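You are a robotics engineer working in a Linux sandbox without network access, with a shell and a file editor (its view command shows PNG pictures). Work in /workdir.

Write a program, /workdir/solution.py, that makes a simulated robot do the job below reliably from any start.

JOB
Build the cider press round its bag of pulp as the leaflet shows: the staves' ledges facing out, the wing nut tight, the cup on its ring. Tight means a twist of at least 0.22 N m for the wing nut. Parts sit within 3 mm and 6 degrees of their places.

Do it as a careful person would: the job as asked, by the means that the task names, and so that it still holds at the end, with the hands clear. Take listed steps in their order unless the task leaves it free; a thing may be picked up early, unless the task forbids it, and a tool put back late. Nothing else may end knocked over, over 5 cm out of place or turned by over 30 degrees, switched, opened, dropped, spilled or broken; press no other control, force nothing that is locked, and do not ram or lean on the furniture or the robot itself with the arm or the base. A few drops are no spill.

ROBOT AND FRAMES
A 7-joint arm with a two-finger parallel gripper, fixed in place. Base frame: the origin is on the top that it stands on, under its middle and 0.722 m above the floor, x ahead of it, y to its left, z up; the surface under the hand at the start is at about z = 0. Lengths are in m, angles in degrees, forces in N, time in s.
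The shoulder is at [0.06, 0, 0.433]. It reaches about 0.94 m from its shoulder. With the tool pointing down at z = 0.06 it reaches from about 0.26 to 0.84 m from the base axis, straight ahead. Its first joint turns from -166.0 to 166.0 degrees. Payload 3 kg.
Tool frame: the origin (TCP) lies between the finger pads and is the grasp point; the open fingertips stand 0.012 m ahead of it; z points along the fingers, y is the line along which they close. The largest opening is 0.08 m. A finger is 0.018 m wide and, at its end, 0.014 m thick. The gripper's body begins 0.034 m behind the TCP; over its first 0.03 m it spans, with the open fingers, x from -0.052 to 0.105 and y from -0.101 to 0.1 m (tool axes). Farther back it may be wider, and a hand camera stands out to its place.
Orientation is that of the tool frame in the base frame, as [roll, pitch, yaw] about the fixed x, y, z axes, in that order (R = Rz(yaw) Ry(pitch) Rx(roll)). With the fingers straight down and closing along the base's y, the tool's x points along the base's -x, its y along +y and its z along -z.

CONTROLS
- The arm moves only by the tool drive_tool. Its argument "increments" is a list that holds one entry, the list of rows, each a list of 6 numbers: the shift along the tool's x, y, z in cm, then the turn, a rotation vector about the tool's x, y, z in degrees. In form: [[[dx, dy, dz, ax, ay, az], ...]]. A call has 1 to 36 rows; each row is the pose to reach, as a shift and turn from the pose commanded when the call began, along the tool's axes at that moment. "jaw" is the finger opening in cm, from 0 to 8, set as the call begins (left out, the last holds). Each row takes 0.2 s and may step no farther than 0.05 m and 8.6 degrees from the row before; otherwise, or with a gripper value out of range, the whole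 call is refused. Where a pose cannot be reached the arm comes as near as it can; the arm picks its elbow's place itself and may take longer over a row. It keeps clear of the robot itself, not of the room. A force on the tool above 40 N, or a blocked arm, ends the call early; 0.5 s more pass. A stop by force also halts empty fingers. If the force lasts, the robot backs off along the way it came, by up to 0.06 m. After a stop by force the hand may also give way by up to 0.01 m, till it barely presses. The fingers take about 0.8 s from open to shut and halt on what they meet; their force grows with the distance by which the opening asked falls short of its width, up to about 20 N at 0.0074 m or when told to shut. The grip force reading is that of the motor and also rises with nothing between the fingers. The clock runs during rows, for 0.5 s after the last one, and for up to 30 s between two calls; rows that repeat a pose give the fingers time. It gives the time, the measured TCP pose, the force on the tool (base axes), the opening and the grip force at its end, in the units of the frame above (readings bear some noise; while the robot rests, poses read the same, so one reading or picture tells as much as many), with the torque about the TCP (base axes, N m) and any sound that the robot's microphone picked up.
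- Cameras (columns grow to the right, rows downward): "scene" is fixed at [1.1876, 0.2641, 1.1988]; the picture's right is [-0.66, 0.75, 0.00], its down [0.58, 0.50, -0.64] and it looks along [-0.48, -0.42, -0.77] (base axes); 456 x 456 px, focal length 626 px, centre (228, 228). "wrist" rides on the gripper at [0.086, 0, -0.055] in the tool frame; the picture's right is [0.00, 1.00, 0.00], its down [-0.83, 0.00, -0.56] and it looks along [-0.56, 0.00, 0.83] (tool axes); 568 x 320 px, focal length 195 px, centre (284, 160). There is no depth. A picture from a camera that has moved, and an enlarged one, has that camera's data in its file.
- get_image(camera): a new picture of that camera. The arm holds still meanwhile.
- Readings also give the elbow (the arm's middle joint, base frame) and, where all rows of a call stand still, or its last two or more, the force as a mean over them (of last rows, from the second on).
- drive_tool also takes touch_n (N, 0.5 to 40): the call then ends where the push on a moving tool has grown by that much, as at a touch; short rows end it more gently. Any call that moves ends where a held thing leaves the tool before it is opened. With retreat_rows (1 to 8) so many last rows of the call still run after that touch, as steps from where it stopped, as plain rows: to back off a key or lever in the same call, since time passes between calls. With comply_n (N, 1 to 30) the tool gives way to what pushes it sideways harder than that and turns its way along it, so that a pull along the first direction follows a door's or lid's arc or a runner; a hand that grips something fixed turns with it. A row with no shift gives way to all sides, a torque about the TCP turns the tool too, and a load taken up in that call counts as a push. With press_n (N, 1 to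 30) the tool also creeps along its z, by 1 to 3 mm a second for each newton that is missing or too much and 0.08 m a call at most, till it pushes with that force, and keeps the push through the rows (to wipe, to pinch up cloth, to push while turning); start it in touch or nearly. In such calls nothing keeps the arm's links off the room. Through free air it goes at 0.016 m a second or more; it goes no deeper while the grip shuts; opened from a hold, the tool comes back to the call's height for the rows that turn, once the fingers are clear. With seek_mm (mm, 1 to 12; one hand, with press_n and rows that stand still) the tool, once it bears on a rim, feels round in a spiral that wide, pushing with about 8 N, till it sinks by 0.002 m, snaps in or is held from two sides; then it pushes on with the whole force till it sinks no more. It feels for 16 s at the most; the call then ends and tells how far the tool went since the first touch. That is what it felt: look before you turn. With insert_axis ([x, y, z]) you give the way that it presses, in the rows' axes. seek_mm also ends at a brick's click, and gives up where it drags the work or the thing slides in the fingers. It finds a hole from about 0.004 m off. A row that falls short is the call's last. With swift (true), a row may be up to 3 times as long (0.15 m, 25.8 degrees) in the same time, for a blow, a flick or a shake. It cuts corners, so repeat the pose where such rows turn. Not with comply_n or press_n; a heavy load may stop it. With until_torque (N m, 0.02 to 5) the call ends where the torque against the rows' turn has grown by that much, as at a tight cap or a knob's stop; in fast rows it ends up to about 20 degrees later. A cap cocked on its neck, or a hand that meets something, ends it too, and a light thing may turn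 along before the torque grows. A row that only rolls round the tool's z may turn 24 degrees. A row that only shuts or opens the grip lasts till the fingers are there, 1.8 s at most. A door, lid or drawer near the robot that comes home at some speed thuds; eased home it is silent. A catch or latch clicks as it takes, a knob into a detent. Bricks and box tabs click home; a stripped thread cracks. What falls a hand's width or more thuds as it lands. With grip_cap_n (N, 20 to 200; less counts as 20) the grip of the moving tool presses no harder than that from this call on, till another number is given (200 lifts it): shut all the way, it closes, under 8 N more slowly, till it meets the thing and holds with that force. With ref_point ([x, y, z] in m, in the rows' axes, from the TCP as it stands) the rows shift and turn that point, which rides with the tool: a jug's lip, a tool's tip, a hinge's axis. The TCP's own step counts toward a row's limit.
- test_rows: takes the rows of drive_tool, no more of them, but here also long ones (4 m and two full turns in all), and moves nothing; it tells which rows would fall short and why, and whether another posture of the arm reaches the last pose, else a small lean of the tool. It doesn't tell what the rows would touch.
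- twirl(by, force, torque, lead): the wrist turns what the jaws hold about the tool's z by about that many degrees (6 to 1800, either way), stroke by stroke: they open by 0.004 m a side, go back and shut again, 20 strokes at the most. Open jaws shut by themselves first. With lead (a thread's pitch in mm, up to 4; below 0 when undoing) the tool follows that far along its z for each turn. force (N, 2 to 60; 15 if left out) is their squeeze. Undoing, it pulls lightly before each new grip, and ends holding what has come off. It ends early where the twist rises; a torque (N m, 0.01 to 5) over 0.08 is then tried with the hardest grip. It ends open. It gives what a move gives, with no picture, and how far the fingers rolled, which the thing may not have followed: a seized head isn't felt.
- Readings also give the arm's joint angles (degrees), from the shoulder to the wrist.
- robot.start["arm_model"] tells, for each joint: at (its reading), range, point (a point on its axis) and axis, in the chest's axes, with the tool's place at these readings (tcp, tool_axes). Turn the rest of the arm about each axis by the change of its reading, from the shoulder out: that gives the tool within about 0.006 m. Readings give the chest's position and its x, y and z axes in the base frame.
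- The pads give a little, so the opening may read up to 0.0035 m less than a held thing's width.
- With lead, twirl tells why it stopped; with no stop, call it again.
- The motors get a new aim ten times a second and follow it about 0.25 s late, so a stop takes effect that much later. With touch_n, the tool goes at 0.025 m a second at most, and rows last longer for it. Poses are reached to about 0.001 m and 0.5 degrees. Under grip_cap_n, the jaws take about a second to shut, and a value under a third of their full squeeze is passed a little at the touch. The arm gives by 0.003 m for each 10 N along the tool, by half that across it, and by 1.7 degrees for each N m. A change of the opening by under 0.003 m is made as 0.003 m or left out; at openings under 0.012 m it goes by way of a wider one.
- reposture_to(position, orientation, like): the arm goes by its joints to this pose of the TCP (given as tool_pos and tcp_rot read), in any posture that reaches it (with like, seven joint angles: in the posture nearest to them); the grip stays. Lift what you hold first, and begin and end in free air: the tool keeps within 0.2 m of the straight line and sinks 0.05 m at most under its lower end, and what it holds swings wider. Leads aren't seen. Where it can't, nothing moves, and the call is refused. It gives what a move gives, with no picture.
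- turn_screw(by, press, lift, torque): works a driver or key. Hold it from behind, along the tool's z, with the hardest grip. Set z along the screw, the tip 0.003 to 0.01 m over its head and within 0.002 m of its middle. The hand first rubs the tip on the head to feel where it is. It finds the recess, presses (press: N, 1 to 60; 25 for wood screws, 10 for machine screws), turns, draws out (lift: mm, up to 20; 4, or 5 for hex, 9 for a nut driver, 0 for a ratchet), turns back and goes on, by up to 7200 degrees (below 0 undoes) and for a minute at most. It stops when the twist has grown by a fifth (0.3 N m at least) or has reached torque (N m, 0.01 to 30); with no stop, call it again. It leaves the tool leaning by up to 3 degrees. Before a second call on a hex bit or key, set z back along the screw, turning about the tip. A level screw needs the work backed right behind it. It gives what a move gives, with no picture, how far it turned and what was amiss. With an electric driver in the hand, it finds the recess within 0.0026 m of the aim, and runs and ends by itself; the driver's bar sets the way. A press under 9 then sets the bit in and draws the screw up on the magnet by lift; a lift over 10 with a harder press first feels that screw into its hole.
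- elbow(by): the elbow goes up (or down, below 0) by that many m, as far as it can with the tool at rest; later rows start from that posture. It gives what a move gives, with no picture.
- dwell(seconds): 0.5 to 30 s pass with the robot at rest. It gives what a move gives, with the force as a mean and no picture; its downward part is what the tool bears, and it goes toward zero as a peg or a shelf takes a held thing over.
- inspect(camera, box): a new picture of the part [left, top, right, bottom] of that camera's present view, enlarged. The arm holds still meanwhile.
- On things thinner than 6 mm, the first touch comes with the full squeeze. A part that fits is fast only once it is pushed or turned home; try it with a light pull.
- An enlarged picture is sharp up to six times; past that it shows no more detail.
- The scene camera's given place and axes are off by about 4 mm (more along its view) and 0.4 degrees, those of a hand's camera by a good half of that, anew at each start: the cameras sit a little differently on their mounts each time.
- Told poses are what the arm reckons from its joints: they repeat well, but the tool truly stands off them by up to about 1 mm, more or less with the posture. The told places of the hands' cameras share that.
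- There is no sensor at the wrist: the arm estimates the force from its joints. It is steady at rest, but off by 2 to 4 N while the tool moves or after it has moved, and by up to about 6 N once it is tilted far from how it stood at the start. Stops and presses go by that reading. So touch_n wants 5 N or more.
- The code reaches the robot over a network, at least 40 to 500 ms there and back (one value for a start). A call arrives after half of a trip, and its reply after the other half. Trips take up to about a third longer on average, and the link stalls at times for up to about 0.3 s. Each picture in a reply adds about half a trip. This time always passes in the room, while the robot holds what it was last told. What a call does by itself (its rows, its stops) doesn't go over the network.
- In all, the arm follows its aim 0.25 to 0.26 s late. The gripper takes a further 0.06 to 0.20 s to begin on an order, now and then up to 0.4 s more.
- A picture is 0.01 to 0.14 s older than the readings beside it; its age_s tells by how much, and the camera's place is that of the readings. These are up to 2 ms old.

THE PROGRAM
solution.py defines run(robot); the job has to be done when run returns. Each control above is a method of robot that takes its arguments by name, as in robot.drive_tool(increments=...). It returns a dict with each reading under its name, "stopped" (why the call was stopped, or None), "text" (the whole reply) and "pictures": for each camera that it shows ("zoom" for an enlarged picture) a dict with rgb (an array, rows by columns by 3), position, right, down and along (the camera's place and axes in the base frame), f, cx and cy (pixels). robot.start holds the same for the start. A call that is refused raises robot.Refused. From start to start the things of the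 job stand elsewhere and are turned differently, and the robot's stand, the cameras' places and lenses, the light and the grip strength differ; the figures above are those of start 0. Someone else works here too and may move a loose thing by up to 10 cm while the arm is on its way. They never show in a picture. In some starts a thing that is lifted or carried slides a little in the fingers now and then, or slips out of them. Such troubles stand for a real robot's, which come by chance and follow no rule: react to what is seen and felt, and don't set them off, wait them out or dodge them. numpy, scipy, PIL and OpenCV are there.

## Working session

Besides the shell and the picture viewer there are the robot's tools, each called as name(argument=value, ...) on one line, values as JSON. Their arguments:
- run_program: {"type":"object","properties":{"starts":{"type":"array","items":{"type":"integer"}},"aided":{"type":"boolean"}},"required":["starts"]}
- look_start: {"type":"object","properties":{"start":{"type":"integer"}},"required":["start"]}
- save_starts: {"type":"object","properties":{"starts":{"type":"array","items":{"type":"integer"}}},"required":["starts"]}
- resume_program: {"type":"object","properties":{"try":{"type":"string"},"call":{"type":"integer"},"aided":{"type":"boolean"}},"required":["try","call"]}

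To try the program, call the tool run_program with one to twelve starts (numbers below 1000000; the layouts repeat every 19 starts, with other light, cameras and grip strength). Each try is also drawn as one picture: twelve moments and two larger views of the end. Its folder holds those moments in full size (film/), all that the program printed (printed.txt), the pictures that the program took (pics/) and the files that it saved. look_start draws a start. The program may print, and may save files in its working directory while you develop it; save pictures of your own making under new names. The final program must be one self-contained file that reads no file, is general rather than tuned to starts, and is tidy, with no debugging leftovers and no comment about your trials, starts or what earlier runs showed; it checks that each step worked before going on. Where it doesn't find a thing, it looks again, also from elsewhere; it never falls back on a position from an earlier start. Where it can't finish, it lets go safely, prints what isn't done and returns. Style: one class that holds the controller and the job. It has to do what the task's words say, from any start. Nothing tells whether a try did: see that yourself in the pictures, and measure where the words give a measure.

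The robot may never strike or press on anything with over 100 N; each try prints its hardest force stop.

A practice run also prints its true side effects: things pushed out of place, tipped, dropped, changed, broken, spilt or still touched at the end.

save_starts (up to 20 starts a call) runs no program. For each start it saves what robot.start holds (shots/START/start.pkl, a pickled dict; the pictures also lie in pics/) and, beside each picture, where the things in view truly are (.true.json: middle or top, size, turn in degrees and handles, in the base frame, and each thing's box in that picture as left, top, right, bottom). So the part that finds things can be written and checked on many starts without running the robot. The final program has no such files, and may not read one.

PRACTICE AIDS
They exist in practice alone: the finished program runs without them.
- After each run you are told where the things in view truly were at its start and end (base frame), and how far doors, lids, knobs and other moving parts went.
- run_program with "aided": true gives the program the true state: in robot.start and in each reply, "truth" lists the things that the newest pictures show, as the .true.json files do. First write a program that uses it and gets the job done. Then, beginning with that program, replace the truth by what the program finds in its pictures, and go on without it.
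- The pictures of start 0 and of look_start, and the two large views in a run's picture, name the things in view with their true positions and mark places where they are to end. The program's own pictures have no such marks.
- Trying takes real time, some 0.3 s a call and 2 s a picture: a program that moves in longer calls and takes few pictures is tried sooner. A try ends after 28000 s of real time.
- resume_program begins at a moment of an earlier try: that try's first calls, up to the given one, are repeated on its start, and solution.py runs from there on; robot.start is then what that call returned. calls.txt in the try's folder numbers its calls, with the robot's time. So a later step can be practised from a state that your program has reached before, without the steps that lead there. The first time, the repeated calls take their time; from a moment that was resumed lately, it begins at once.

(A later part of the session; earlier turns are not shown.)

```bash
cd /workdir; export OMP_NUM_THREADS=1 OPENBLAS_NUM_THREADS=1; cat dev/t_state.py; grep -n "def on_brink" -A8 dev/p*.py; grep -n "def ground" -A14 dev/p4_shapes.py dev/p5_find.py | head -50; cat > /tmp/t1.py <<'EOF'
import sys; sys.path.insert(0,'/workdir/dev')
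from t_state import *
job=getjob('043_start127',1); at=pose([.1507,.7992,.009])@turn(Z,-52.7); cl=job.clutter()
way=job.ways_to(at,Record(pose=shift(.0085,0,.072)@turn(Y,20)@turn(X,180)))[0]
for s in np.arange(0,1,.1): print('%.1f %.1f'%(s,1e3*clearance(SHAPES['stave'],twisted(way[0],twist_between(way[0],way[1])*s),cl)),end=' | ')
EOF
python3 /tmp/t1.py
```

```text
"""helpers: job from a state pickle; why a part can't be picked"""
import sys; sys.path.insert(0,'/workdir/dev')
from devlib import *
from collections import Counter
G=load(*ALL); globals().update(G)
np.set_printoptions(suppress=True,precision=2,linewidth=150,legacy='1.25')
def getjob(run,n):
    d=pickle.load(open(glob.glob('/workdir/runs/%s*'%run)[0]+'/state%02d.pk'%n,'rb'))
    job=CiderPress(Record(start=pickle.load(open('/workdir/shots/0/start.pkl','rb'))))
    job.things=[make_thing(n,p) for n,p,s in d['things']]
    for t,(n,p,s) in zip(job.things,d['things']): t.seat=LEAFLET[s[0]] if s else None
    job.mat,job.stand=job.things[1],next(t for t in job.things if t.name=='stand'); return job
def why(c,th):
    cl=c.clutter(th); C=Counter(); L=[]
    for g in grips_for(th.name):
        tool=th.pose@g.pose
        if tool[2,2]>-.45 or not clears_part(th.name,g): continue
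        J=c.postures(tool); r=c.hand_room(tool,min(.08,g.width+.007),cl,70)
        ok=c.served(th.name,site(th.pose),g,cl) is not None
        C[(len(J)>0,r>.0025*c.caution,ok)]+=1; L.append((r,angle(tool[:3,2],-Z),g.width,g.pose[:3,3]*1000,len(J),ok))
    print(th.name,show(th.pose),'ik,hand,served:',dict(C))
    for l in sorted(L,key=lambda l:-l[0])[:4]: print('   hand %.1f tilt %.0f w %.0f'%(l[0]*1e3,l[1],l[2]*1e3),*l[3:])
if __name__=='__main__':
    job=getjob(sys.argv[1],int(sys.argv[2])); seat=LEAFLET[int(sys.argv[3])]
    for th in job.candidates(seat.name,None):
        for job.caution in (1,.3): why(job,th)
def jobview(run,pattern):
    """job as it was at the first logged view after that log line; returns job, part"""
    R=glob.glob('/workdir/runs/%s*'%run)[0]; L=open(R+'/log.txt').read(); n=int(L[L.index(pattern):].split('[view ')[1].split(']')[0])
    d=pickle.load(open('%s/v%03d.pk'%(R,n),'rb'))
    job=CiderPress(Record(start=pickle.load(open('/workdir/shots/0/start.pkl','rb'))))
    part=make_thing(*d['things'][0]); job.things=[make_thing(*t) for t in d['others']]+[part]
    job.mat,job.stand=job.things[1],next(t for t in job.things if t.name=='stand'); return job,part
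def sketch(job,part,S=1500,half=.17):
    c=middle_of(part); n=int(2*half*S); im=np.full((n,n,3),255,np.uint8)
    def px(p): return np.c_[(half-(p[:,1]-c[1]))*S,(half-(p[:,0]-c[0]))*S].astype(np.int32)
    cv2.polylines(im,[px(carry(job.mat.pose,np.array([[-.469,-.259,0],[.469,-.259,0],[.469,.259,0],[-.469,.259,0]])))],True,(0,160,0),1)
    for t in job.things:
        P=carry(t.pose,t.shape.skin); P=P[P[:,2]<.29]; P=P[np.argsort(P[:,2])]
        for p,q in zip(P,px(P)):
            if 0<=q.min() and q.max()<n: cv2.circle(im,tuple(q.tolist()),2,(0,0,255) if t is part else (int(min(255,p[2]*2500)),int(200-min(200,p[2]*1500)),0),-1)
    cv2.line(im,(n//2,n//2),tuple(px(np.array([[.06,0]]))[0].tolist()),(150,150,150)); return cv2.copyMakeBorder(im,1,1,1,1,0)
dev/p5_find.py:156:def on_brink(thing, mat):
dev/p5_find.py-157-    """Whether the thing lies over the mat's edge or the rack, where it may be tilted."""
dev/p5_find.py-158-    corners = carry(thing.pose, thing.shape.corners)
dev/p5_find.py-159-    rack = (np.abs(carry(inverse(mat.pose), corners)[:, :2] - (0.28, 0.18)) < (0.13, 0.06)).all(1)
dev/p5_find.py-160-    return rack.any() or ground(mat, corners, 0.003).max() > ground(mat, corners, -0.003).min()
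dev/p5_find.py-161-
dev/p5_find.py-162-
dev/p5_find.py-163-def at_pedestal(thing):
dev/p5_find.py-164-    """Whether the thing would be on or under the robot's own stand, whose edges are easily mistaken for a part's."""
dev/p5_find.py:41:def ground(mat, points, border=0.0):
dev/p5_find.py-42-    """Height of the table or the mat under the points."""
dev/p5_find.py-43-    return MAT_HEIGHT * (np.abs(carry(inverse(mat.pose), points)[..., :2]) < MAT_SIZE / 2 + border).all(-1)
dev/p5_find.py-44-
dev/p5_find.py-45-
dev/p5_find.py-46-def guess_mat(views):
dev/p5_find.py-47-    """The level pose at which the mat covers most of the green in the pictures."""
dev/p5_find.py-48-    best = (-np.inf, None)
dev/p5_find.py-49-    for yaw in np.arange(0, 180, 1.5):
dev/p5_find.py-50-        cells = lattice(shift(0.3, 0, MAT_HEIGHT) @ turn(Z, yaw), 1.0, 1.0, 0.01)
dev/p5_find.py-51-        if yaw == 0:
dev/p5_find.py-52-            seen = np.array([in_frame(v, cells) for v in views])
dev/p5_find.py-53-            green = np.sum([is_green(sample(v, cells)) for v in views] * seen, 0) / (seen.sum(0) + 0.5)
dev/p5_find.py-54-            green, corner = np.maximum(green - 0.3, -0.05).astype(np.float32), cells[0, 0, :2]
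dev/p5_find.py-55-        turned = cv2.remap(green, ((cells[..., :2] - corner) / 0.01).astype(np.float32), None, cv2.INTER_LINEAR)
--
dev/p5_find.py:187:def grounded(thing, mat):
dev/p5_find.py-188-    """Takes the small errors of tilt and height out of the fit of a part that rests on the ground."""
dev/p5_find.py-189-    at = pose(middle_of(thing)) @ squared(thing.pose) @ pose(-thing.shape.centre)
dev/p5_find.py-190-    if np.linalg.norm(carry(at, thing.shape.corners) - corners_of(thing), axis=1).max() > 0.002:
dev/p5_find.py-191-        at = thing.pose
dev/p5_find.py-192-    lift = sinking(make_thing(thing.name, at), mat)
dev/p5_find.py-193-    if abs(lift) < 0.003 and thing.name != "stand":
dev/p5_find.py-194-        thing.pose = shift(z=lift) @ at
dev/p5_find.py-195-    return thing
dev/p5_find.py-196-
dev/p5_find.py-197-
dev/p5_find.py-198-def examine(guess, views, known, mat, rng, bias=1.0):
dev/p5_find.py-199-    """The best fit of a part that was proposed at about that pose; another way round must beat it by the bias."""
dev/p5_find.py-200-    best = refit(make_thing(guess.name, guess.pose), views, known, leeway(2.5, 0.7, 0.3, 5), rng)
dev/p5_find.py-201-    if on_brink(guess, mat) or best.support < SURE:
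0.0 5.0 | 0.1 -5.2 | 0.2 -4.7 | 0.3 -0.5 | 0.4 7.4 | 0.5 15.3 | 0.6 20.0 | 0.7 20.0 | 0.8 20.0 | 0.9 20.0 | 
```

```bash
cd /workdir; export OMP_NUM_THREADS=1 OPENBLAS_NUM_THREADS=1; cat > /tmp/e1.py <<'EOF'
import sys; sys.path.insert(0,'/workdir/dev'); from ed import *
sub('p7_plan','''for a, b in zip(way, way[1:]) for share in (0, 0.4, 0.7, 0.9)]''','''for a, b in zip(way, way[1:])
                     for share in np.linspace(0, 0.9, max(4, int(np.linalg.norm((a - b)[:2, 3]) / 0.01)))]''')
sub('p7_plan','''        level = ground(self.mat, middle)
''','''        level = ground(self.mat, middle, -0.01)
''')
sub('p7_plan','''-0.01) < level * (k > 0)
''','''-0.01) < level
''')
EOF
python3 /tmp/e1.py; cat > /tmp/t1.py <<'EOF'
import sys; sys.path.insert(0,'/workdir/dev')
from t_state import *
job=getjob('043_start127',8); seat=next(s for s in LEAFLET if not job.occupant(s)); t0=time.time()
for th in job.candidates('stave',None):
    for job.caution in (1,.3): why(job,th)
m=job.plan(job.candidates('stave',None),seat); print(time.time()-t0, job.caution, m.goal and show(m.goal.pose), not m.goal and (show(m.end),show(m.tools[0]),show(m.tools[-1]),m.opening))
EOF
timeout 500 python3 /tmp/t1.py; for s in 123 130 131; do echo == $s; grep -n -B8 -A5 "STOP\|did not get" runs/043_start$s/log.txt | grep -v "view\|round\|likeness" | cut -c1-220 | head -30; done
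```

```text
stave [143.8 690.4  15.5][ 92.9 -90.    0. ] ik,hand,served: {(False, False, False): 120, (True, False, False): 332}
   hand 0.3 tilt 0 w 32 [ 7.  0. 70.] 12 False
   hand 0.3 tilt 0 w 32 [ 7.  0. 70.] 19 False
   hand 0.3 tilt 0 w 32 [ 9.5  0.  70. ] 12 False
   hand 0.3 tilt 0 w 32 [ 9.5  0.  70. ] 19 False
stave [143.8 690.4  15.5][ 92.9 -90.    0. ] ik,hand,served: {(False, False, False): 120, (True, False, False): 332}
   hand 0.3 tilt 0 w 32 [ 7.  0. 70.] 12 False
   hand 0.3 tilt 0 w 32 [ 7.  0. 70.] 19 False
   hand 0.3 tilt 0 w 32 [ 9.5  0.  70. ] 12 False
   hand 0.3 tilt 0 w 32 [ 9.5  0.  70. ] 19 False
5.53801417350769 1.0 None ('[113.8 690.4  15.5][ 92.9 -90.    0. ]', '[139.1 648.6  35.4][ 180.   -10.  -177.1]', '[109.1 648.6  35.4][ 180.   -10.  -177.1]', 0.047000000000000076)
== 123
535-  in seat [ -0.8  -0.2 145.4][   0.8   -1.  -179.7] [0.83, 0.82] 46.77
536-## state 11 time 825.9 cpu 99
537-== 826 block DRAG [ 380.5 -226.5    9. ][ 0.   0.  44.3] to [ 354.5 -211.5   41. ][180.    0.  110.3] 0.05 [-38.  37.  -3. 146. -31.  -4.  36.] 1.0
538-  confirm block [ 380.5 -226.8    9. ][ 0.   0.  44.4] moved [0.0003, 0.0634] support 0.85 37.05
540-  confirm block [ 380.6 -226.7    9. ][ 0.   0.  44.1] moved [0.0001, 0.25] support 0.9 74.29
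542-  feel stopped in row 24: TOUCH short [-0.45 -0.86  5.1 ] force [-0.4 -0.4  0.6]
543:  STOP 848.4 stopped in row 9: the force on the tool passed its limit at 40 N (the readings are from after the stop); the commanded pose is now the measured one 0.0501 [ 0.6 -0.1  1.7]
544-  dragged stopped in row 9: the force on the tool passed its limit at 40 N (the readings are from after the stop); the commanded pose is now the measured one [ 0.6 -0.1  1.7]
545-  confirm block [ 367.1 -219.8    9. ][ 0.   0.  32.7] moved [0.0078, 9.04] support 0.87 37.04
547-== 850 block DRAG [ 367.1 -219.8    9. ][ 0.   0.  32.7] to [ 351.8 -205.9   42.4][180.  -10.  110.7] 0.05 [-43.  35.   5. 147.   1.   8.  18.] 1.0
548-  confirm block [ 367.3 -219.7    9. ][ 0.   0.  32.7] moved [0.0002, 0.0307] support 0.86 36.59
== 130
540-   swing off 4.82 [ 90. -26. -51. 104. -50.   1. -20.] [ 92. -27. -52. 103. -55.   2. -16.] None
542-  confirm disc [179.5 -19.9   9. ][ 0.   0.  91.2] moved [0.0022, 0.33] support 0.64 40.58
544-  confirm disc [178.7 -20.1   9. ][ 0.   0.  88.3] moved [0.0008, 2.9] support 0.65 68.47
546-  feel stopped in row 24: TOUCH short [1.72 2.15 5.04] force [-1.3  0.5  1.7]
547-  dragged None [-3.3  2.1 15. ]
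548:Setback: the hand did not get where it was to go: None.
549-   swing off 4.53 [ 76.  -9. -55. 145. -98.  27. -74.] [ 80. -10. -59. 145. -98.  28. -75.] None
550-   swing off 3.45 [ 13.  10. -26. 123.   1.  82. -72.] [  9.   9. -23. 123.   1.  82. -72.] None
553-disc [0.8] []
== 131
196-  confirm stave [282.9 804.5   9. ][  0.    0.  170.5] moved [0.0028, 1.58] support 0.73 35.01
199-  confirm stave [282.9 805.3   9. ][  0.    0.  170.6] moved [0.0008, 0.0884] support 0.8 64.53
201-  feel None short [0.02 1.7  0.5 ] force [-0.1  0.4  0.3]
202-  gripped 0.0076 0.0082 27.1 [-0.1  0.6  0.6]
203:  STOP 294.5 stopped in row 5: the held thing left the tool; the commanded pose is now the measured one 0.0 [ 1.2 -1.9 -2.9]
204-Setback: the stave slipped out of the fingers.
205-   swing off 3.19 [ 92.  26.  -7. 107. -57.  34. -71.] [ 95.  26. -10. 107. -55.  33. -72.] None
207-stave [0.84] []
208-  search stave 3 [['[293.3 805.4  15.5][171.3 -90.    0. ]', 0.84]]
--
343-  confirm stave [ 12.3 537.1   6.5][98.7 90.   0. ] moved [0.0004, 0.0037] support 0.79 76.81
345-  feel None short [0.76 1.42 1.  ] force [ 2.1  1.  -2.5]
346-  gripped 0.0313 0.0318 27.1 [ 2.   0.8 -2.3]
347-  held stave change [-0.05  0.07  0.04  2.37  3.26 -3.23] support [0.76, 0.79] 34.93 0.0313
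349-  drop stage caution 1.0 room 0.02 [64. 60. 15. 90. 27. 78. 30.]
350-   swing off 4.5 [ 31.  80.  82. 111. -38.  85.  81.] [ 30.  85.  84. 110. -42.  87.  84.] None
351:  STOP 527.7 the held thing left the tool; the commanded pose is now the measured one 0.0 [-0.7  0.8 -1. ]
352-Setback: the stave slipped out of the fingers.
353-   swing off 4.65 [120. -14.  -7. 139. 111.   5. -14.] [125. -14. -12. 138. 113.   4. -15.] None
355-stave [0.78] []
356-  search stave 4 [['[-21.8 371.6   6.5][-150.   90.    0.]', 0.78]]
--
418-  confirm stave [292.4 803.1  15.5][170.8 -90.    0. ] moved [0.0014, 0.62] support 0.85 61.8
421-  confirm stave [292.7 804.5  15.5][171. -90.   0.] moved [0.0014, 0.25] support 0.83 98.84
423-  feel stopped in row 22: TOUCH short [-0.9  -0.17  5.41] force [ 0.1 -1.2  0.8]
424-  dragged None [2.8 2.8 8.9]
425:Setback: the hand did not get where it was to go: None.
426-   swing off 4.51 [  71.   24.    4.  113.  -49.   16. -183.] [  75.   24.   -0.  113.  -45.   15. -186.] None
428-stave [0.72] []
429-  search stave 3 [['[285.8 785.5  15.5][-178.3  -90.     0. ]', 0.79]]
```

```bash
cd /workdir; for s in 118 132; do echo == $s; awk '/== .* hoop seat/{f=1} f' runs/043_start$s/log.txt | grep "^==\|in seat\|final [hbdw]\|squeezed\|Setback\|seated" | cut -c1-120 | awk '/wing nut seat/{n=1} /final/{n=0} {if(!n||/^==/)print}' | head -52; done
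```

```text
== 118
== 507 hoop seat [815.1 195.6   9. ][  0.    0.  171.7] grip [83.  0. 17.][-180.  -20. -180.] [  33.   64.  -15.   92.  
  seated? [0.73 1.03 0.67] 0 0
  in seat [  0.7  -0.8 151.1][-0.2  0.9 -0.1] [0.8, 0.71] 87.06
== 544 half plate seat [344.6  48.5   9. ][   0.     0.  -134.4] grip [ 26.  -20.   31.5][-180.   20.  -90.] [ 81.  51. 
  seated? [ 0.82  0.6  -0.62] 0 0
  in seat [  0.1  -0.8 145.8][ 0.4 -0.3  0. ] [0.85, 0.84] 47.42
== 589 half plate seat [286.1  -9.9   9. ][   0.     0.  -134.4] grip [26. 22. 33.][-180.  -50.  -90.] [-34.  39.   9. 1
  seated? [-0.63  0.66 -0.51] 0 0
  in seat [  0.3   0.8 145.7][  -0.7   -0.4 -179.8] [0.83, 0.8] 69.11
== 629 block DRAG [ 470.4 -109.     9. ][ 0.   0.  51.7] to [470.4 -79.   41. ][180.    0.  117.7] 0.05 [-20.  38.   0. 
== 654 block seat [468.8 -80.    9. ][ 0.   0.  28.8] grip [-34.   0.  18.][180. -20.   0.] [ -79.   60.   36.  134. -12
  seated? [-0.28 -0.32 -0.67] 0 0
  in seat [  0.3  21.2 174.2][  0.1   0.1 179.7] [0.74, 0.74, 0.52, 0.55, 0.58, 0.53, 0.55, 0.45] 33.98
== 701 block DRAG [ 376.5 -236.9    9. ][   0.     0.  -138.1] to [ 342.  -264.5   42.4][180.   10.  131.9] 0.05 [ -17. 
Setback: the fingers did not come down on a block as they should.
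== 748 block DRAG [ 403.6 -194.     9. ][ 0.   0.  41.4] to [ 388.6 -168.    41. ][180.    0.  155.4] 0.05 [-26.  37.   
== 778 block seat [ 388.8 -167.4    9. ][ 0.   0.  65.3] grip [34.  0. 18.][-180.  -30. -180.] [ 22.  45. -32. 144. -39.
  seated? [1.01 0.46 0.04] 0 0
  in seat [  0.7 -21.1 174.1][  0.1   0.3 179.9] [0.83, 0.78, 0.44, 0.56, 0.56, 0.72, 0.55, 0.56] 33.62
  in seat [  0.6  20.9 174. ][  0.7  -0.  179.9] [0.85, 0.26, 0.65, 0.64, 0.69, 0.6, 0.55, 0.42] 51.22
  in seat [ -0.2 -20.9 173.9][  -0.2   -0.3 -179.9] [0.82, 0.65, 0.6, 0.61, 0.65, 0.82, 0.6, 0.5] 51.12
  squeezed 0.0564 [-0.6 -0.8 -1.6] 0.0
  in seat [  0.2  17.6 173.6][ 0.5  0.4 -1.7] [0.27, 0.77, 0.26, 0.22, 0.3, 0.2, 0.24, 0.17] 47.23
  in seat [ -0.6 -17.7 173.7][  -0.2   -0.3 -179.1] [0.3, 0.81, 0.22, 0.21, 0.29, 0.23, 0.25, 0.19] 48.97
== 825 disc seat [ 171.6 -193.5    9. ][ 0.   0.  45.6] grip [ 0.  0. 15.][180. -10.  20.] [ -87.   44.    7.  144. -147
  seated? [0.32 0.4  0.47] 0 0
  in seat [ -0.5  -0.  194.7][ -0.1   0.  160.1] [0.79, 0.79] 37.75
== 880 cup seat [ 264.5 -124.6    9. ][ 0.   0.  46.2] grip [ 0.  0. 26.][180. -40. 120.] [-77.  48.  35. 144. -56.  55.
  seated? [ 0.5   0.13 -0.67] 0 0
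  in seat [116.2 -55.4  18.5][ 0.1  0.3 40.2] [0.84, 0.85] 51.91
== 934 wing nut seat [ 319.2 -202.5    9. ][ 0.   0.  45.5] grip [ 0.  0. 20.][180.   0.   0.] [-36.  43.   6. 131. 145.
== 1267 slide [ 0.  0. 26.][-180.   30.  -60.] 0.06 [   8.   46.   34.  107.  -50.   69. -192.]
  final hoop [  0.6  -1.4 148. ][-0.7  0.3  0.2] [0.0014, 0.78] 0.77 365.69
  final half plate [  0.2  -0.8 146. ][  -0.2   -0.4 -179.7] [0.0011, 0.53] 0.77 100.44
  final half plate [ -0.1  -2.4 146.5][-0.   0.  -0.4] [0.0026, 0.44] 0.74 103.55
  final wing nut [  0.1  -0.  205.1][   0.3    0.1 -166. ] [0.0005, 0.3] 0.82 199.83
  final disc [ -0.7  -0.9 193.3][ -0.2   0.1 156.2] [0.0012, 0.23] 0.83 80.36
  final block [ -0.5 -19.7 173.1][   0.4   -0.2 -178.9] [0.0018, 1.18] 0.83 107.12
  final block [ -0.2  16.1 173.3][ 0.7  0.7 -1. ] [0.0021, 1.44] 0.8 79.41
== 132
== 652 hoop seat [796.9 292.3   9. ][   0.     0.  -159.5] grip [83.  0. 17.][-180.  -20. -180.] [  23.   63.   -1.   92
  seated? [ 0.35  1.34 -2.82] 0 0
  in seat [ -1.7  -0.7 146.2][ -0.1   1.2 179.4] [0.56, 0.64] 73.28
Setback: a hoop does not sit as it should.
== 710 hoop seat [469.6  52.2 157.7][ 0.6  0.5 44.3] grip [-83.   0.  14.][180. -10. 180.] [ 96.  61. -78. 153.  74.  59
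Setback: the hoop slid in the fingers.
  seated? [-0.09  1.   -3.  ] 0 0
  in seat [ -0.9  -0.7 147.3][-0.4 -0.2  0. ] [0.55, 0.52] 90.94
== 774 half plate seat [214.7 -74.5   9. ][   0.     0.  -135.6] grip [26.  20.  34.5][180.  20.  90.] [ -33.   45.  -14
Setback: a part was not where it had been.
== 797 half plate seat [ 285.  -125.6    9. ][   0.     0.  -134.3] grip [26.  22.  34.5][-180.  -40.  -90.] [-37.  36. 
  seated? [-0.81 -0.06 -0.24] 0 0
  in seat [  1.    0.3 145.5][-0.2 -0.1 -2.5] [0.88, 0.89] 67.88
== 841 half plate seat [  64.1 -216.4    9. ][  0.    0.  -62.6] grip [ 26.  -20.   34.5][180. -20.  90.] [-120.   46.  
  seated? [ 0.43  0.56 -0.2 ] 0 0
  in seat [ -0.2   0.4 146.7][   0.5   -0.5 -180. ] [0.86, 0.86] 64.24
== 898 block seat [251.4  49.7   9. ][ 0.  0. 50.] grip [20.  0. 18.][-180.  -10. -180.] [  35.   43.   -1.  144.  146. 
  seated? [ 1.27  1.3  -0.03] 0 0
  in seat [ -1.9  20.8 173.1][  -0.2    0.6 -179.6] [0.83, 0.81, 0.59, 0.6, 0.75, 0.63, 0.61, 0.59] 33.63
  in seat [  1.3  20.7 171.8][  -0.2    1.2 -179.3] [0.83, 0.59, 0.59, 0.81, 0.6, 0.6, 0.58] 33.62
== 963 block seat [281.3 -57.7   9. ][ 0.   0.  99.7] grip [-20.   0.  15.][180. -10.   0.] [ -47.   44.    7.  142. -14
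  seated? [-0.44  1.25  0.27] 0 0
  in seat [ -0.4 -21.6 173.2][ -0.1  -0.3 179.9] [0.85, 0.85, 0.43, 0.64, 0.78, 0.65, 0.57, 0.57] 33.5
  in seat [  1.9  20.5 172.8][  -0.1    0.8 -179.3] [0.86, 0.75, 0.63, 0.65, 0.71, 0.86, 0.57, 0.54] 43.6
  in seat [ -0.3 -21.  173. ][  -0.6   -0.4 -179.7] [0.8, 0.63, 0.66, 0.64, 0.68, 0.82, 0.49, 0.5] 44.56
  squeezed 0.056 [-1.3 -0.7  1.6] 0.1
  in seat [  1.7  20.2 172.7][  -1.     0.5 -179.1] [0.76, 0.83, 0.55, 0.59, 0.62, 0.56, 0.52, 0.48] 43.62
  in seat [ -0.  -17.3 173.9][  0.1  -0.7 179.8] [0.21, 0.83, 0.17, 0.2, 0.19, 0.22, 0.18, 0.19] 45.62
Setback: the blocks did not close up.
  in seat [  2.   19.8 173.2][ -1.8   0.  179.9] [0.83, 0.82, 0.61, 0.64, 0.7, 0.56, 0.55, 0.5] 43.65
  in seat [  0.  -16.7 173.4][  -0.3   -0.3 -179.9] [0.86, 0.83, 0.63, 0.69, 0.79, 0.84, 0.52, 0.52] 41.64
  squeezed 0.056 [-1.  -1.6  0.3] 0.1
  in seat [  2.   19.4 173.1][  -2.7   -0.2 -179.7] [0.86, 0.79, 0.64, 0.68, 0.7, 0.67, 0.56, 0.48] 43.69
  in seat [ -0.1 -16.8 173.2][  -0.4   -0.2 -179.9] [0.85, 0.82, 0.57, 0.62, 0.63, 0.77, 0.52, 0.49] 42.62
== 1050 disc seat [ 380.  -172.1    9. ][ 0.   0.  46.9] grip [ 0.  0. 15.][180. -10. 100.] [-28.  38.   1. 146.   5.   
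  seated? [0.26 1.15 0.53] 0 0
  in seat [  0.1  -0.7 194.6][-0.   0.1 79.7] [0.81, 0.8] 37.71
== 1094 cup seat [ 189.6 -188.7    9. ][ 0.   0.  44.4] grip [ 0.  0. 26.][180. -40.  80.] [ 22.  70. -51. 144.  72.  74
  seated? [ 0.06  0.9  -0.27] 0 0
  in seat [116.6  54.2  18.5][  0.3  -0.2 169.7] [0.91, 0.91] 53.86
== 1152 wing nut stage [ 285.7 -263.8    9. ][   0.     0.  -156.6] grip [ 0.  0. 20.][180. -20. 155.] [-126.   63.   39
== 1202 wing nut seat [388.7 384.3   0. ][ 0.   0.  89.9] grip [ 0.  0. 20.][-180.    0. -180.] [ 50.  45.  -0. 127.   2
== 1229 wing nut seat [381.5 383.3   0. ][ 0.   0.  88.2] grip [ 0.  0. 20.][-180.    0. -180.] [ 49.  45.   1. 128.  -3
== 1678 slide [ 0.  0. 26.][-180.   40. -140.] 0.06 [  -7.   26.  -21.  145.   73.   52. -168.]
  final hoop [ -2.1   1.3 148.1][ 1.1 -0.2  0.6] [0.0024, 1.23] 0.76 352.61
  final half plate [ -0.5  -0.1 146.4][   0.8   -0.3 -179.9] [0.0005, 0.89] 0.77 87.3
  final half plate [  0.9   1.2 146.1][-0.8  0.2 -2.5] [0.001, 2.67] 0.79 85.28
  final wing nut [  0.   -0.4 205.5][ -0.2  -0.  -95.3] [0.0006, 0.16] 0.8 223.64
  final disc [  0.5  -0.2 193.7][ 0.3 -0.1 82.1] [0.0005, 0.27] 0.82 103.6
  final block [ -0.  -16.4 173.6][  -1.2   -0.3 -179.6] [0.0014, 1.34] 0.83 107.66
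  final block [  2.   18.9 173.7][  -1.7   -0.5 -179.8] [0.0022, 1.75] 0.81 102.12
```

```bash
cd /workdir; export OMP_NUM_THREADS=1 OPENBLAS_NUM_THREADS=1; cat dev/t_stack.py; timeout 400 python3 dev/t_stack.py 043_start118 | cut -c1-200 | tail -40
```

```text
"""t_stack.py RUN [every]: plates and blocks tracked through the logged views from the squeeze on"""
import sys; sys.path.insert(0,'/workdir/dev')
from t_views import *
import re
run=glob.glob('runs/%s*'%sys.argv[1])[0]; L=open(run+'/log.txt').read(); L=L[L.index('squeezed'):]; rng=np.random.default_rng(0)
Q=None; last=None; n=0
for l in L.split('\n'):
    m=re.search(r'\[view (\d+)',l)
    if l.startswith('==') or 'Setback' in l: print(l[:60])
    if ' lag ' in l and abs(float(l.split()[1]))>1: print(l)
    if m:
        v,T,O,tag=getview(run,int(m[1]))
        if tag not in('stand','final'): continue
        O=O+T; st=next(t for t in O if t.name=='stand'); out=[]
        P=[t for t in O if t.name in('half plate','block')]
        key=lambda t:(t.name,-((inverse(st.pose)@t.pose@pose(t.shape.centre))[:2,3]@[1,1]))
        P.sort(key=key)
        if Q is None or n<2: Q=[inverse(st.pose)@t.pose for t in P]
        n+=1
        if len(P)!=len(Q): continue
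        for t,q in zip(P,Q): t.pose=st.pose@q
        row=[]
        for k,t in enumerate(P):
            f=refit(make_thing(t.name,t.pose),[v],[o for o in O if o is not t]+[st],leeway(2.5,.2,.2,3),rng); q=inverse(st.pose)@f.pose
            ok=f.support>.55 and f.evidence>12
            if ok: Q[k]=q
            row+=[q[0,3]*1e3,q[1,3]*1e3,(bearing(q[:3,0])+90)%180-90] if ok else [np.nan]*3
            out.append('%s %5.1f %5.1f %4.1f'%(t.name[0],*row[-3:]) if ok else '%s%17s'%(t.name[0],'-'))
        if last is None or tag=='final' or np.nanmax(np.abs(np.array(row)-last),initial=0)>1.0:
            print(m[1],tag[0],' | '.join(out)); last=np.where(np.isnan(row),0 if last is None else last,row)
177 s b   0.4  16.9 -1.7 | b  -0.6 -17.5  1.1 | h   0.2  -0.9 -0.2 | h                -
== 825 disc seat [ 171.6 -193.5    9. ][ 0.   0.  45.6] grip
== 880 cup seat [ 264.5 -124.6    9. ][ 0.   0.  46.2] grip 
== 934 wing nut seat [ 319.2 -202.5    9. ][ 0.   0.  45.5] 
205 s b  -0.6  17.5 -1.8 | b  -0.9 -15.3  4.2 | h  -0.3  -0.2 -1.2 | h   0.1   1.3 -0.3
207 s b  -0.5  15.2 -4.3 | b                - | h   0.5  -0.9 -0.2 | h   0.1   0.4  0.7
208 s b   0.1  16.7 -1.3 | b  -0.3 -17.8  1.6 | h   0.3  -0.8  0.1 | h   0.8   0.7 -0.3
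210 s b  -0.3  16.7 -2.8 | b                - | h   0.3  -0.7  0.1 | h  -0.0   1.1  0.6
212 s b   0.3  16.5 -2.6 | b  -1.0 -17.4  0.4 | h   0.4  -0.8  0.0 | h  -0.1   1.1  0.5
222 s b                - | b  -0.6 -17.4  2.7 | h   0.3  -1.2 -0.2 | h  -0.1   0.6  0.4
226 s b                - | b  -0.7 -18.9  1.2 | h   0.2  -1.7 -0.4 | h  -0.2  -0.1  0.5
232 s b  -0.1  15.3 -2.5 | b  -0.9 -19.0  1.7 | h                - | h  -0.2  -0.6  0.1
236 s b  -0.2  15.9 -1.5 | b  -0.9 -19.4  0.7 | h  -0.1  -2.1 -0.4 | h  -0.4  -0.6  0.1
240 s b  -0.4  15.3 -2.7 | b                - | h  -0.3  -2.2 -1.0 | h  -0.5  -0.6 -0.1
    lag 20.56 True 1 0
== 1267 slide [ 0.  0. 26.][-180.   30.  -60.] 0.06 [   8.  
246 f b  -0.6  15.5  0.4 | b  -0.3 -19.4  1.4 | h   0.0  -4.2 -1.6 | h   0.6  -2.0 -0.3
247 f b  -1.3  16.3 -0.8 | b   0.2 -19.3  1.4 | h   0.5  -2.1 -0.6 | h   0.6  -0.9  0.4
248 f b  -0.4  15.4 -2.7 | b                - | h  -0.6  -2.2 -1.0 | h   0.2   0.3 -0.2
249 f b  -0.7  14.9 -2.0 | b  -1.0 -20.0  1.0 | h   0.0  -2.7 -0.9 | h  -0.0  -0.9  0.7
```

```bash
cd /workdir; export OMP_NUM_THREADS=1 OPENBLAS_NUM_THREADS=1; cat > dev/t_drift.py <<'EOF'
"""t_drift.py RUN...: drift of the stand during winding and of the stack from the squeeze to the end, in the stand's frame"""
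import sys; sys.path.insert(0,'/workdir/dev')
from t_views import *
import re
np.set_printoptions(suppress=True,precision=1,linewidth=200)
for run in sys.argv[1:]:
    L=open(run+'/log.txt').read()
    if 'final disc' not in L: continue
    W=L[L.index('    wound'):L.rindex('    lag')]; ns=[int(n) for n in re.findall(r'\[view (\d+)',W)]; P=[]
    for n in ns[:6]+ns[-6:]:
        v,T,O,tag=getview(run,n)
        if tag=='stand': P.append(T[0].pose@shift(z=.1)); tool=v.tool
    P=np.array(P); d=P[0][:3,:3].T@(P[-3:,:3,3].mean(0)-P[:3,:3,3].mean(0))*1e3; yaw=bearing(P[-1][:3,0])-bearing(P[0][:3,0])
    F=np.array([x.split() for x in re.findall(r'wound \w+ \[(.*?)\]',W)],float)@P[0][:3,:3]
    def items(txt,pat): return np.array([(a+' '+b).split() for a,b in re.findall(pat,txt)],float)
    b0=items(L[L.rindex('squeezed'):],r'in seat \[(.*?)\]\[(.*?)\]')[:2,:2].mean(0); b1=items(L,r'final block \[(.*?)\]\[(.*?)\]')[:,:2].mean(0)
    print(run[-3:],'strokes',len(F),'stand drift',d[:2],'yaw %.1f'%yaw,'blocks drift',b1-b0,'jaw axis',P[0][:3,:2].T@tool[:3,1],'force',F.mean(0))
EOF
python3 dev/t_drift.py runs/043_start*; awk '/== .* wing nut seat/{f=1} f' runs/043_start118/log.txt | grep -v "view\|swing" | cut -c1-130 | sed -n 30,54p
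```

```text
117 strokes 9 stand drift [ 0.2 -0.5] yaw -0.7 blocks drift [-0.3  0.2] jaw axis [-0.3  0.9] force [0.5 1.7 1.2]
118 strokes 11 stand drift [-0.6 -1.2] yaw -0.9 blocks drift [-0.1 -1.8] jaw axis [0.2 1. ] force [ 4.4  0.5 -1. ]
123 strokes 10 stand drift [-0.8  0.4] yaw 0.0 blocks drift [-0.1 -0.1] jaw axis [ 1.  -0.2] force [ 0.9 -3.3  0.6]
124 strokes 10 stand drift [0.2 0. ] yaw -0.3 blocks drift [-0.2  0.1] jaw axis [ 0.7 -0.7] force [-2.  -1.7  1.2]
125 strokes 11 stand drift [-0.6  0.1] yaw 0.1 blocks drift [0.4 0.6] jaw axis [1.  0.1] force [ 1.9  0.7 -0.5]
126 strokes 10 stand drift [-0.   0.3] yaw 0.1 blocks drift [-0.2 -0. ] jaw axis [1. 0.] force [ 0.6 -1.2  0.1]
128 strokes 10 stand drift [-0.2  0.8] yaw -0.0 blocks drift [-0.2 -0. ] jaw axis [ 0.3 -1. ] force [-1.8 -2.  -0. ]
129 strokes 10 stand drift [0.3 0.3] yaw -0.5 blocks drift [-0.4  0.2] jaw axis [ 0.7 -0.7] force [-3.5 -2.  -0.7]
130 strokes 10 stand drift [0.4 0.5] yaw 0.0 blocks drift [-0.6 -0.2] jaw axis [ 0.7 -0.7] force [-5.5 -4.1 -0.7]
131 strokes 10 stand drift [-1.1  0.6] yaw 0.1 blocks drift [-0.4  1.3] jaw axis [1.  0.1] force [ 0.  -2.4 -0.7]
132 strokes 9 stand drift [-1.  -0.2] yaw -1.1 blocks drift [ 0.1 -0. ] jaw axis [ 1.  -0.1] force [ 3.2 -2.4  0.7]
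  in seat [ -0.7   0.2 213.4][-0.   0.2 -6.2] [0.84, 0.51, 0.49, 0.46, 0.47, 0.36, 0.3, 0.28, 0.34, 0.39, 0.39, 0.43] 70.36
    lag -0.0536 False 0 0
  feel None short [-0.11  0.3   0.27] force [ 0.5  0.2 -1.2]
    wound False [-0.9  6.7 -0.6] [ 0.03 -0.08  0.27] 99.8 0.0286
  stand moved [ 0.12 -0.18 -0.12 -0.02 -0.23 -0.68] support 0.82 164.75
  in seat [ -0.7   0.3 212.4][  0.   -0.2 173. ] [0.82, 0.54, 0.5, 0.45, 0.47, 0.32, 0.29, 0.24, 0.35, 0.35, 0.41, 0.43] 69.28
    lag -0.0636 False 0 0
  feel None short [-0.1   0.66  0.78] force [-1.3  0.   0.1]
    wound False [ 0.4  5.9 -0.2] [ 0.31 -0.04  0.15] 99.5 0.0286
  stand moved [-0.03  0.33  0.13 -0.13  0.13  0.95] support 0.81 168.85
  in seat [ -0.6   0.1 211.7][-0.2  0.1 -7.1] [0.84, 0.52, 0.46, 0.45, 0.47, 0.33, 0.33, 0.31, 0.36, 0.37, 0.41, 0.83] 69.28
    lag -0.3 False 0 0
  feel None short [1.15 0.01 0.19] force [ 0.6  0.2 -0.5]
    wound False [-4.9  5.6 -0.6] [ 0.45 -0.23  0.07] 99.4 0.0286
  stand moved [ 0.1  -0.21 -0.03 -0.    0.03  0.33] support 0.82 172.16
  in seat [ -0.6   0.2 210.8][ -0.3  -0.1 172.7] [0.83, 0.47, 0.49, 0.48, 0.5, 0.34, 0.33, 0.31, 0.34, 0.35, 0.42, 0.43] 69.36
    lag 0.0865 False 0 0
  feel None short [ 0.28 -0.11  0.39] force [-1.2 -0.7 -0.4]
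    wound False [-4.   5.3 -1.6] [ 0.42 -0.25 -0.01] 99.0 0.0286
  stand moved [ 0.3  -0.04 -0.13  0.06  0.08  0.03] support 0.82 168.45
  in seat [ -0.5   0.2 209.9][ 0.   0.2 -7.6] [0.84, 0.46, 0.47, 0.48, 0.47, 0.35, 0.34, 0.31, 0.32, 0.35, 0.43, 0.39] 69.36
    lag 0.3 False 0 0
  feel None short [0.54 0.2  0.63] force [-0.2  1.6 -0.7]
    wound False [ 0.4  6.6 -0.6] [0.31 0.07 0.13] 99.0 0.0286
  stand moved [ 0.17 -0.    0.08  0.11 -0.03  2.18] support 0.83 168.39
```

```bash
cd /workdir; cat tools/res.sh; cat dev/build.py; ls dev/*.py | tr '\n' ' '; cat dev/dbg.py 2>/dev/null | head -90; grep -n "## state 1[4-6]" runs/043_start118/log.txt; tail -3 runs/043_start118/calls.txt | cut -c1-200
```

```text
#!/bin/bash
# res.sh run state : prepares a resume from that state, prints the call number
cd /workdir; R=$(ls -d runs/$1*|head -1); echo /workdir/$R/state$(printf %02d $2).pk > dev/resume.txt
python3 dev/build.py resume $3
T=$(grep "## state $2 " $R/log.txt | awk '{print $5}'); echo $R time $T; grep -F " $T" $R/calls.txt | cut -c1-100 | tail -2
"""build.py [final] [extra part ...]: writes solution.py"""
import sys,re,ast
final='final' in sys.argv; extra=[a for a in sys.argv[1:] if a!='final']
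parts=['p1_geom']+([] if final else ['dbg'])+['p2_arm','p3_vision','p4_shapes','p4b_grips','p5_find','p6_control','p7_plan','p8_job']+extra
src=''.join(open('/workdir/dev/%s.py'%p).read() for p in parts)
if final: src=''.join(l for l in src.splitlines(True) if not re.match(r'\s*log(_\w+)?\(',l))
ast.parse(src); open('/workdir/solution.py','w').write(src); print(len(src.splitlines()),'lines')
dev/base.py dev/build.py dev/cal_test.py dev/dbg.py dev/devlib.py dev/droplib.py dev/droptest.py dev/ed.py dev/inject.py dev/leaf.py dev/p1_geom.py dev/p2_arm.py dev/p3_vision.py dev/p4_shapes.py dev/p4b_grips.py dev/p5_find.py dev/p6_control.py dev/p7_plan.py dev/p8_job.py dev/resume.py dev/show_found.py dev/t_anchor.py dev/t_case.py dev/t_cases.py dev/t_cup.py dev/t_drag.py dev/t_drift.py dev/t_dropview.py dev/t_eps.py dev/t_fallen.py dev/t_final.py dev/t_find.py dev/t_fv.py dev/t_hold.py dev/t_last4.py dev/t_leaf.py dev/t_lost.py dev/t_map.py dev/t_mat.py dev/t_odd.py dev/t_oddplan.py dev/t_ph.py dev/t_ph2.py dev/t_plan.py dev/t_ref.py dev/t_ring.py dev/t_run1.py dev/t_seats.py dev/t_sq.py dev/t_stack.py dev/t_state.py dev/t_views.py dev/t_why.py dev/t_why2.py dev/tiptest.py dev/x_drag.py dev/x_nut.py dev/x_socket.py dev/x_tight.py dev/x_watch.py import pickle, os, time, warnings
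warnings.filterwarnings('ignore',message='Gimbal')
np.set_printoptions(suppress=True, linewidth=200, legacy='1.25')
def _r(x):
    if isinstance(x,(np.ndarray,float,np.floating)): return np.round(x,4 if np.abs(x).max(initial=0)<0.1 else 2)
    if isinstance(x,(list,tuple)): return [_r(y) for y in x]
    return x
import builtins,sys
_live=os.path.basename(os.getcwd())[:3].isdigit()
_out=open('log.txt','w') if _live else sys.stdout
def print(*a,**k):
    if _live and 'file' not in k: builtins.print(*a,file=_out,flush=True)
    builtins.print(*a,**k)
def log(*a):
    builtins.print(*[str(_r(x)).replace('the force on the tool changed by as much as was asked; the commanded pose now lies on the row\'s line, as far along as the tool got','TOUCH') for x in a],file=_out,flush=True)
def show(T):
    return '%s%s'%((T[:3,3]*1000).round(1),Rotation.from_matrix(T[:3,:3]).as_euler('xyz',degrees=True).round(1))
_n=[0]
def log_view(tag,view,things,others):
    if not os.path.basename(os.getcwd())[:3].isdigit(): return
    _n[0]+=1; log('   [view %d]'%_n[0])
    cv2.imwrite('v%03d.png'%_n[0],view.image[...,::-1].astype(np.uint8))
    pickle.dump(dict(tag=tag,view={k:v for k,v in vars(view).items() if k not in('image','blockers','mask')},things=[(t.name,t.pose) for t in things],
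        others=[(t.name,t.pose) for t in others if not any(t is x for x in things)],blockers=[b.shape.high[1] for b in view.blockers]),open('v%03d.pk'%_n[0],'wb'))
_k=[0]
def log_state(job):
    _k[0]+=1
    log('## state',_k[0],'time',job.reply['time'],'cpu %.0f'%time.process_time())
    pickle.dump(dict(mount=job.mount,footing=job.footing,things=[(t.name,t.pose,[i for i,s in enumerate(LEAFLET) if s is t.seat]) for t in job.things],time=job.reply['time'],
        held=[i for i,t in enumerate(job.things) if t is job.held],hold=job.hold,grip=job.grip,start=dict(arm_model=job.robot.start['arm_model'],pictures=job.robot.start['pictures'])),open('state%02d.pk'%_k[0],'wb'))
def log_swing(job,joints):
    d=np.abs(job.joints-joints).max()
    if d>3: log('   swing off',d,job.joints.round(),joints.round(),job.stopped)
def log_views(tag,views,things,others):
    for v in views[:4]: log_view(tag,v,things,others)
def log_likeness(fits,views):
    if len(views)<3 and views[0].f>400: log('    likeness',[round(t.support,2) for t in fits])
def log_stop(job):
    if job.stopped and 'changed by as much' not in job.stopped and 'torque grew' not in job.stopped: log('  STOP',job.reply['time'],job.stopped,job.width,job.force)
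def log_move(job,m,seat):
    if not m.goal: log('== %.0f'%job.reply['time'],seat.name,'DRAG',show(m.thing.pose),'to',show(m.tools[-1]),m.opening,m.joints[1].round(),job.caution)
    else: log('== %.0f'%job.reply['time'],seat.name,'seat' if m.goal.seat else 'stage',show(m.thing.pose),'grip',show(m.grip.pose),m.pick.joints[1].round(),m.drop.joints[1].round(),job.caution,'cpu %.0f'%time.process_time())
def log_truth(job,tag=''):
    if 'truth' not in job.robot.start: return
    T=job.robot.get_image(camera='scene')['truth']+job.robot.get_image(camera='wrist')['truth']
    log('  truth',tag,sorted({(t['name'][-7:],*np.round(1000*np.array(t['centre'])).astype(int).tolist(),t.get('yaw')) for t in T if not tag or tag in t['name']},key=str))

def log_trace(e):
    import traceback
    if type(e) not in (InterruptedError,LookupError): print('TRACE',traceback.format_exc())
619:## state 14 time 880.2 cpu 107
787:## state 15 time 1267.1 cpu 132
801:## state 16 time 1291.4 cpu 134
864 1303.5 s reposture_to
865 1305.3 s reposture_to
866 1305.3 s inspect
```

```bash
cd /workdir; cat dev/resume.py; cat dev/x_watch.py; cat dev/x_tight.py | head -60; grep -n " 880.2 " runs/043_start118/calls.txt
```

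```text
def _load(job):
    d=pickle.load(open(open('/workdir/dev/resume.txt').readline().strip(),'rb'))
    job.mount=d['mount']; job.things=[]
    for name,at,seat in d['things']:
        t=make_thing(name,at); t.seat=LEAFLET[seat[0]] if seat else None; job.things.append(t)
    job.mat=next(t for t in job.things if t.name=='mat'); job.stand=next(t for t in job.things if t.name=='stand'); job.footing=d.get('footing',job.stand.pose)
    if d['held']: job.held=job.things[d['held'][0]]; job.hold=job.known_hold=d['hold']; job.grip=d['grip']
    exec(''.join(open('/workdir/dev/resume.txt').readlines()[1:]),globals(),dict(job=job))
CiderPress.take_stock=_load
def _at(job,name,near,p,e):
    t=min((t for t in job.loose() if t.name==name),key=lambda t:np.linalg.norm(t.pose[:2,3]-np.array(near)*MM)); t.pose=pose(np.array(p)*MM,Rotation.from_euler('xyz',e,degrees=True).as_matrix())
def _only(job,*ks):
    job.build=None
    for k in ks: job.fill(LEAFLET[k])
    raise Impasse('test over')
_init=CiderPress.__init__
def _init2(job,robot):
    robot.start.update(pickle.load(open(open('/workdir/dev/resume.txt').readline().strip(),'rb'))['start']); _init(job,robot)
CiderPress.__init__=_init2


_note=CiderPress.note; _last=[None]
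def _note2(self,reply):
    _note(self,reply)
    if reply is self.robot.start: return
    T={}
    for t in self.robot.get_image(camera='scene').get('truth',[]):
        if t['name'][:4] in ('pack','iron','pres','half'): T.setdefault(t['name'][:4],[]).append('%d,%d,%d/%d'%(*np.round(1000*np.array(t['centre'])),t['yaw']))
    s=' '.join(k+' '+' '.join(sorted(v)) for k,v in sorted(T.items()))
    log('@@',reply['time'],'w',self.width,'tool',(1000*self.tool[:3,3]).round(),s if s!=_last[0] else ''); _last[0]=s
CiderPress.note=_note2


def run(robot):
    st=open('/workdir/dev/resume.txt').read().split('\n')
    robot.start.update(pickle.load(open(st[0],'rb'))['start'])
    job=self=CiderPress(robot); d=pickle.load(open(st[0],'rb')); job.mount=d['mount']
    job.things=[make_thing(n,p) for n,p,s in d['things']]; nut=next(t for t in job.things if t.name=='wing nut')
    job.mat=job.things[1]; job.stand=next(t for t in job.things if t.name=='stand'); job.footing=d['footing']
    grip=next(g for g in grips_for('wing nut') if g.final); S=job.stand.pose
    def truth():
        T={}
        for t in robot.get_image(camera='scene').get('truth',[]):
            if t['name'][:4] in ('pack','iron','wing','pres','half'): T.setdefault(t['name'][:4],[]).append('%d,%d,%d/%d'%(*np.round(1000*np.array(t['centre'])),t['yaw']))
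        return ' '.join(k+' '+' '.join(sorted(v)) for k,v in T.items())
    def lag():
        view=self.snap(corners_of(nut),.02); at=pose(nut.pose[:3,3])@turn(Z,bearing((self.aim@inverse(grip.pose))[:3,0]))
        f=max([refit(make_thing(nut.name,at@turn(Z,a)),[view],self.others(nut),leeway(1.7,1,.3,6),self.random) for a in (0,15,30,45)],key=lambda t:t.support)
        log_view('x',view,[f],self.others(nut))
        return 'nut %.1f lag %.1f z %.1f (%.2f)'%(bearing(f.pose[:3,0]),np.degrees(twist_between(at,f.pose)[5]),(inverse(S)@f.pose)[2,3]*1e3,f.support)
    def say(tag=''):
        sound=[l for l in self.reply['text'].splitlines() if 'sound' in l or 'crack' in l]
        log(tag,'q7 %.0f'%self.joints[6],'T',self.torque,self.width,'S' if self.stopped else '',lag(),truth() if tag in ('open','start') else '',*sound)
    exec('\n'.join(st[1:]),globals(),locals())
622:622 880.2 s drive_tool
```

```bash
cd /workdir; tools/res.sh 043_start118 14; cat >> dev/resume.txt <<'EOF'
job.count=0
def mp(part,guesses,across=1.5,yaw=2,job=job,f=job.measure_placed):
    f(part,guesses,across,yaw)
    if part.name=='wing nut':
        job.count+=1
        if job.count==4:
            for k in range(6): job.robot.dwell(seconds=30); log('== dwell',k); job.measure_stand()
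job.measure_placed=mp
def jaws(opening,job=job,f=job.jaws):
    a,t=job.force,job.tool; f(opening)
    if job.count: log('      jaws',opening,'dF',job.tool[:3,:3].T@(job.force-a),'dpos',1000*(inverse(t)@job.tool)[:3,3],'q7 %.0f'%job.joints[6])
job.jaws=jaws
job.stand_by(next(t for t in job.things if t.name=='cup')); job.fill(LEAFLET[14]); job.inspect_press(); raise Impasse('over')
EOF
```

```text
2343 lines
runs/043_start118 time 880.2
622 880.2 s drive_tool
```

resume_program(try="043_start118", call=622)

```text
start 118: the program ran to its end; ended at 1510 s after 293 calls; force stops 0; side effects: none; picture: runs/044_start118/film.png
truly, at the start (base frame, m): press stand middle [0.472, 0.158, 0.12], turned 104.0 degrees; stave middle [0.732, 0.325, 0.062], turned -96.0 degrees; stave middle [0.73, 0.502, 0.062], turned -27.0 degrees; stave middle [0.642, 0.244, 0.062], turned -120.0 degrees; stave middle [0.664, 0.07, 0.062], turned 81.0 degrees; stave middle [0.572, 0.484, 0.007], turned 19.0 degrees; stave middle [0.769, 0.376, 0.062], turned 121.0 degrees; stave middle [0.691, 0.491, 0.062], turned -21.0 degrees; stave middle [0.677, 0.336, 0.062], turned -130.0 degrees; hoop middle [0.815, 0.196, 0.017], turned 172.0 degrees; half plate middle [0.324, 0.028, 0.023], turned -134.0 degrees; half plate middle [0.267, -0.03, 0.023], turned -134.0 degrees; packing block middle [0.376, -0.236, 0.019], turned 42.0 degrees; packing block middle [0.47, -0.108, 0.019], turned -128.0 degrees; iron disc middle [0.171, -0.192, 0.015], turned 50.0 degrees; enamel cup middle [0.264, -0.123, 0.027], turned -134.0 degrees
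truly, at the end (base frame, m): press stand middle [0.474, 0.156, 0.12], turned 103.0 degrees; stave middle [0.494, 0.07, 0.128], turned 13.0 degrees; stave middle [0.467, 0.188, 0.128], turned -167.0 degrees; stave middle [0.43, 0.162, 0.128], turned -122.0 degrees; stave middle [0.449, 0.078, 0.128], turned -32.0 degrees; stave middle [0.512, 0.181, 0.128], turned 148.0 degrees; stave middle [0.531, 0.097, 0.128], turned 58.0 degrees; stave middle [0.422, 0.116, 0.128], turned -77.0 degrees; stave middle [0.539, 0.143, 0.128], turned 103.0 degrees; hoop middle [0.481, 0.13, 0.166], turned 103.0 degrees; half plate middle [0.476, 0.158, 0.169], turned 103.0 degrees; half plate middle [0.489, 0.101, 0.169], turned -77.0 degrees; packing block middle [0.499, 0.134, 0.193], turned -77.0 degrees; packing block middle [0.465, 0.125, 0.193], turned 102.0 degrees; iron disc middle [0.481, 0.129, 0.209], turned -91.0 degrees; enamel cup middle [0.507, 0.256, 0.045], turned -82.0 degrees
Stopped: over.
Not done: cup not in its place.
```

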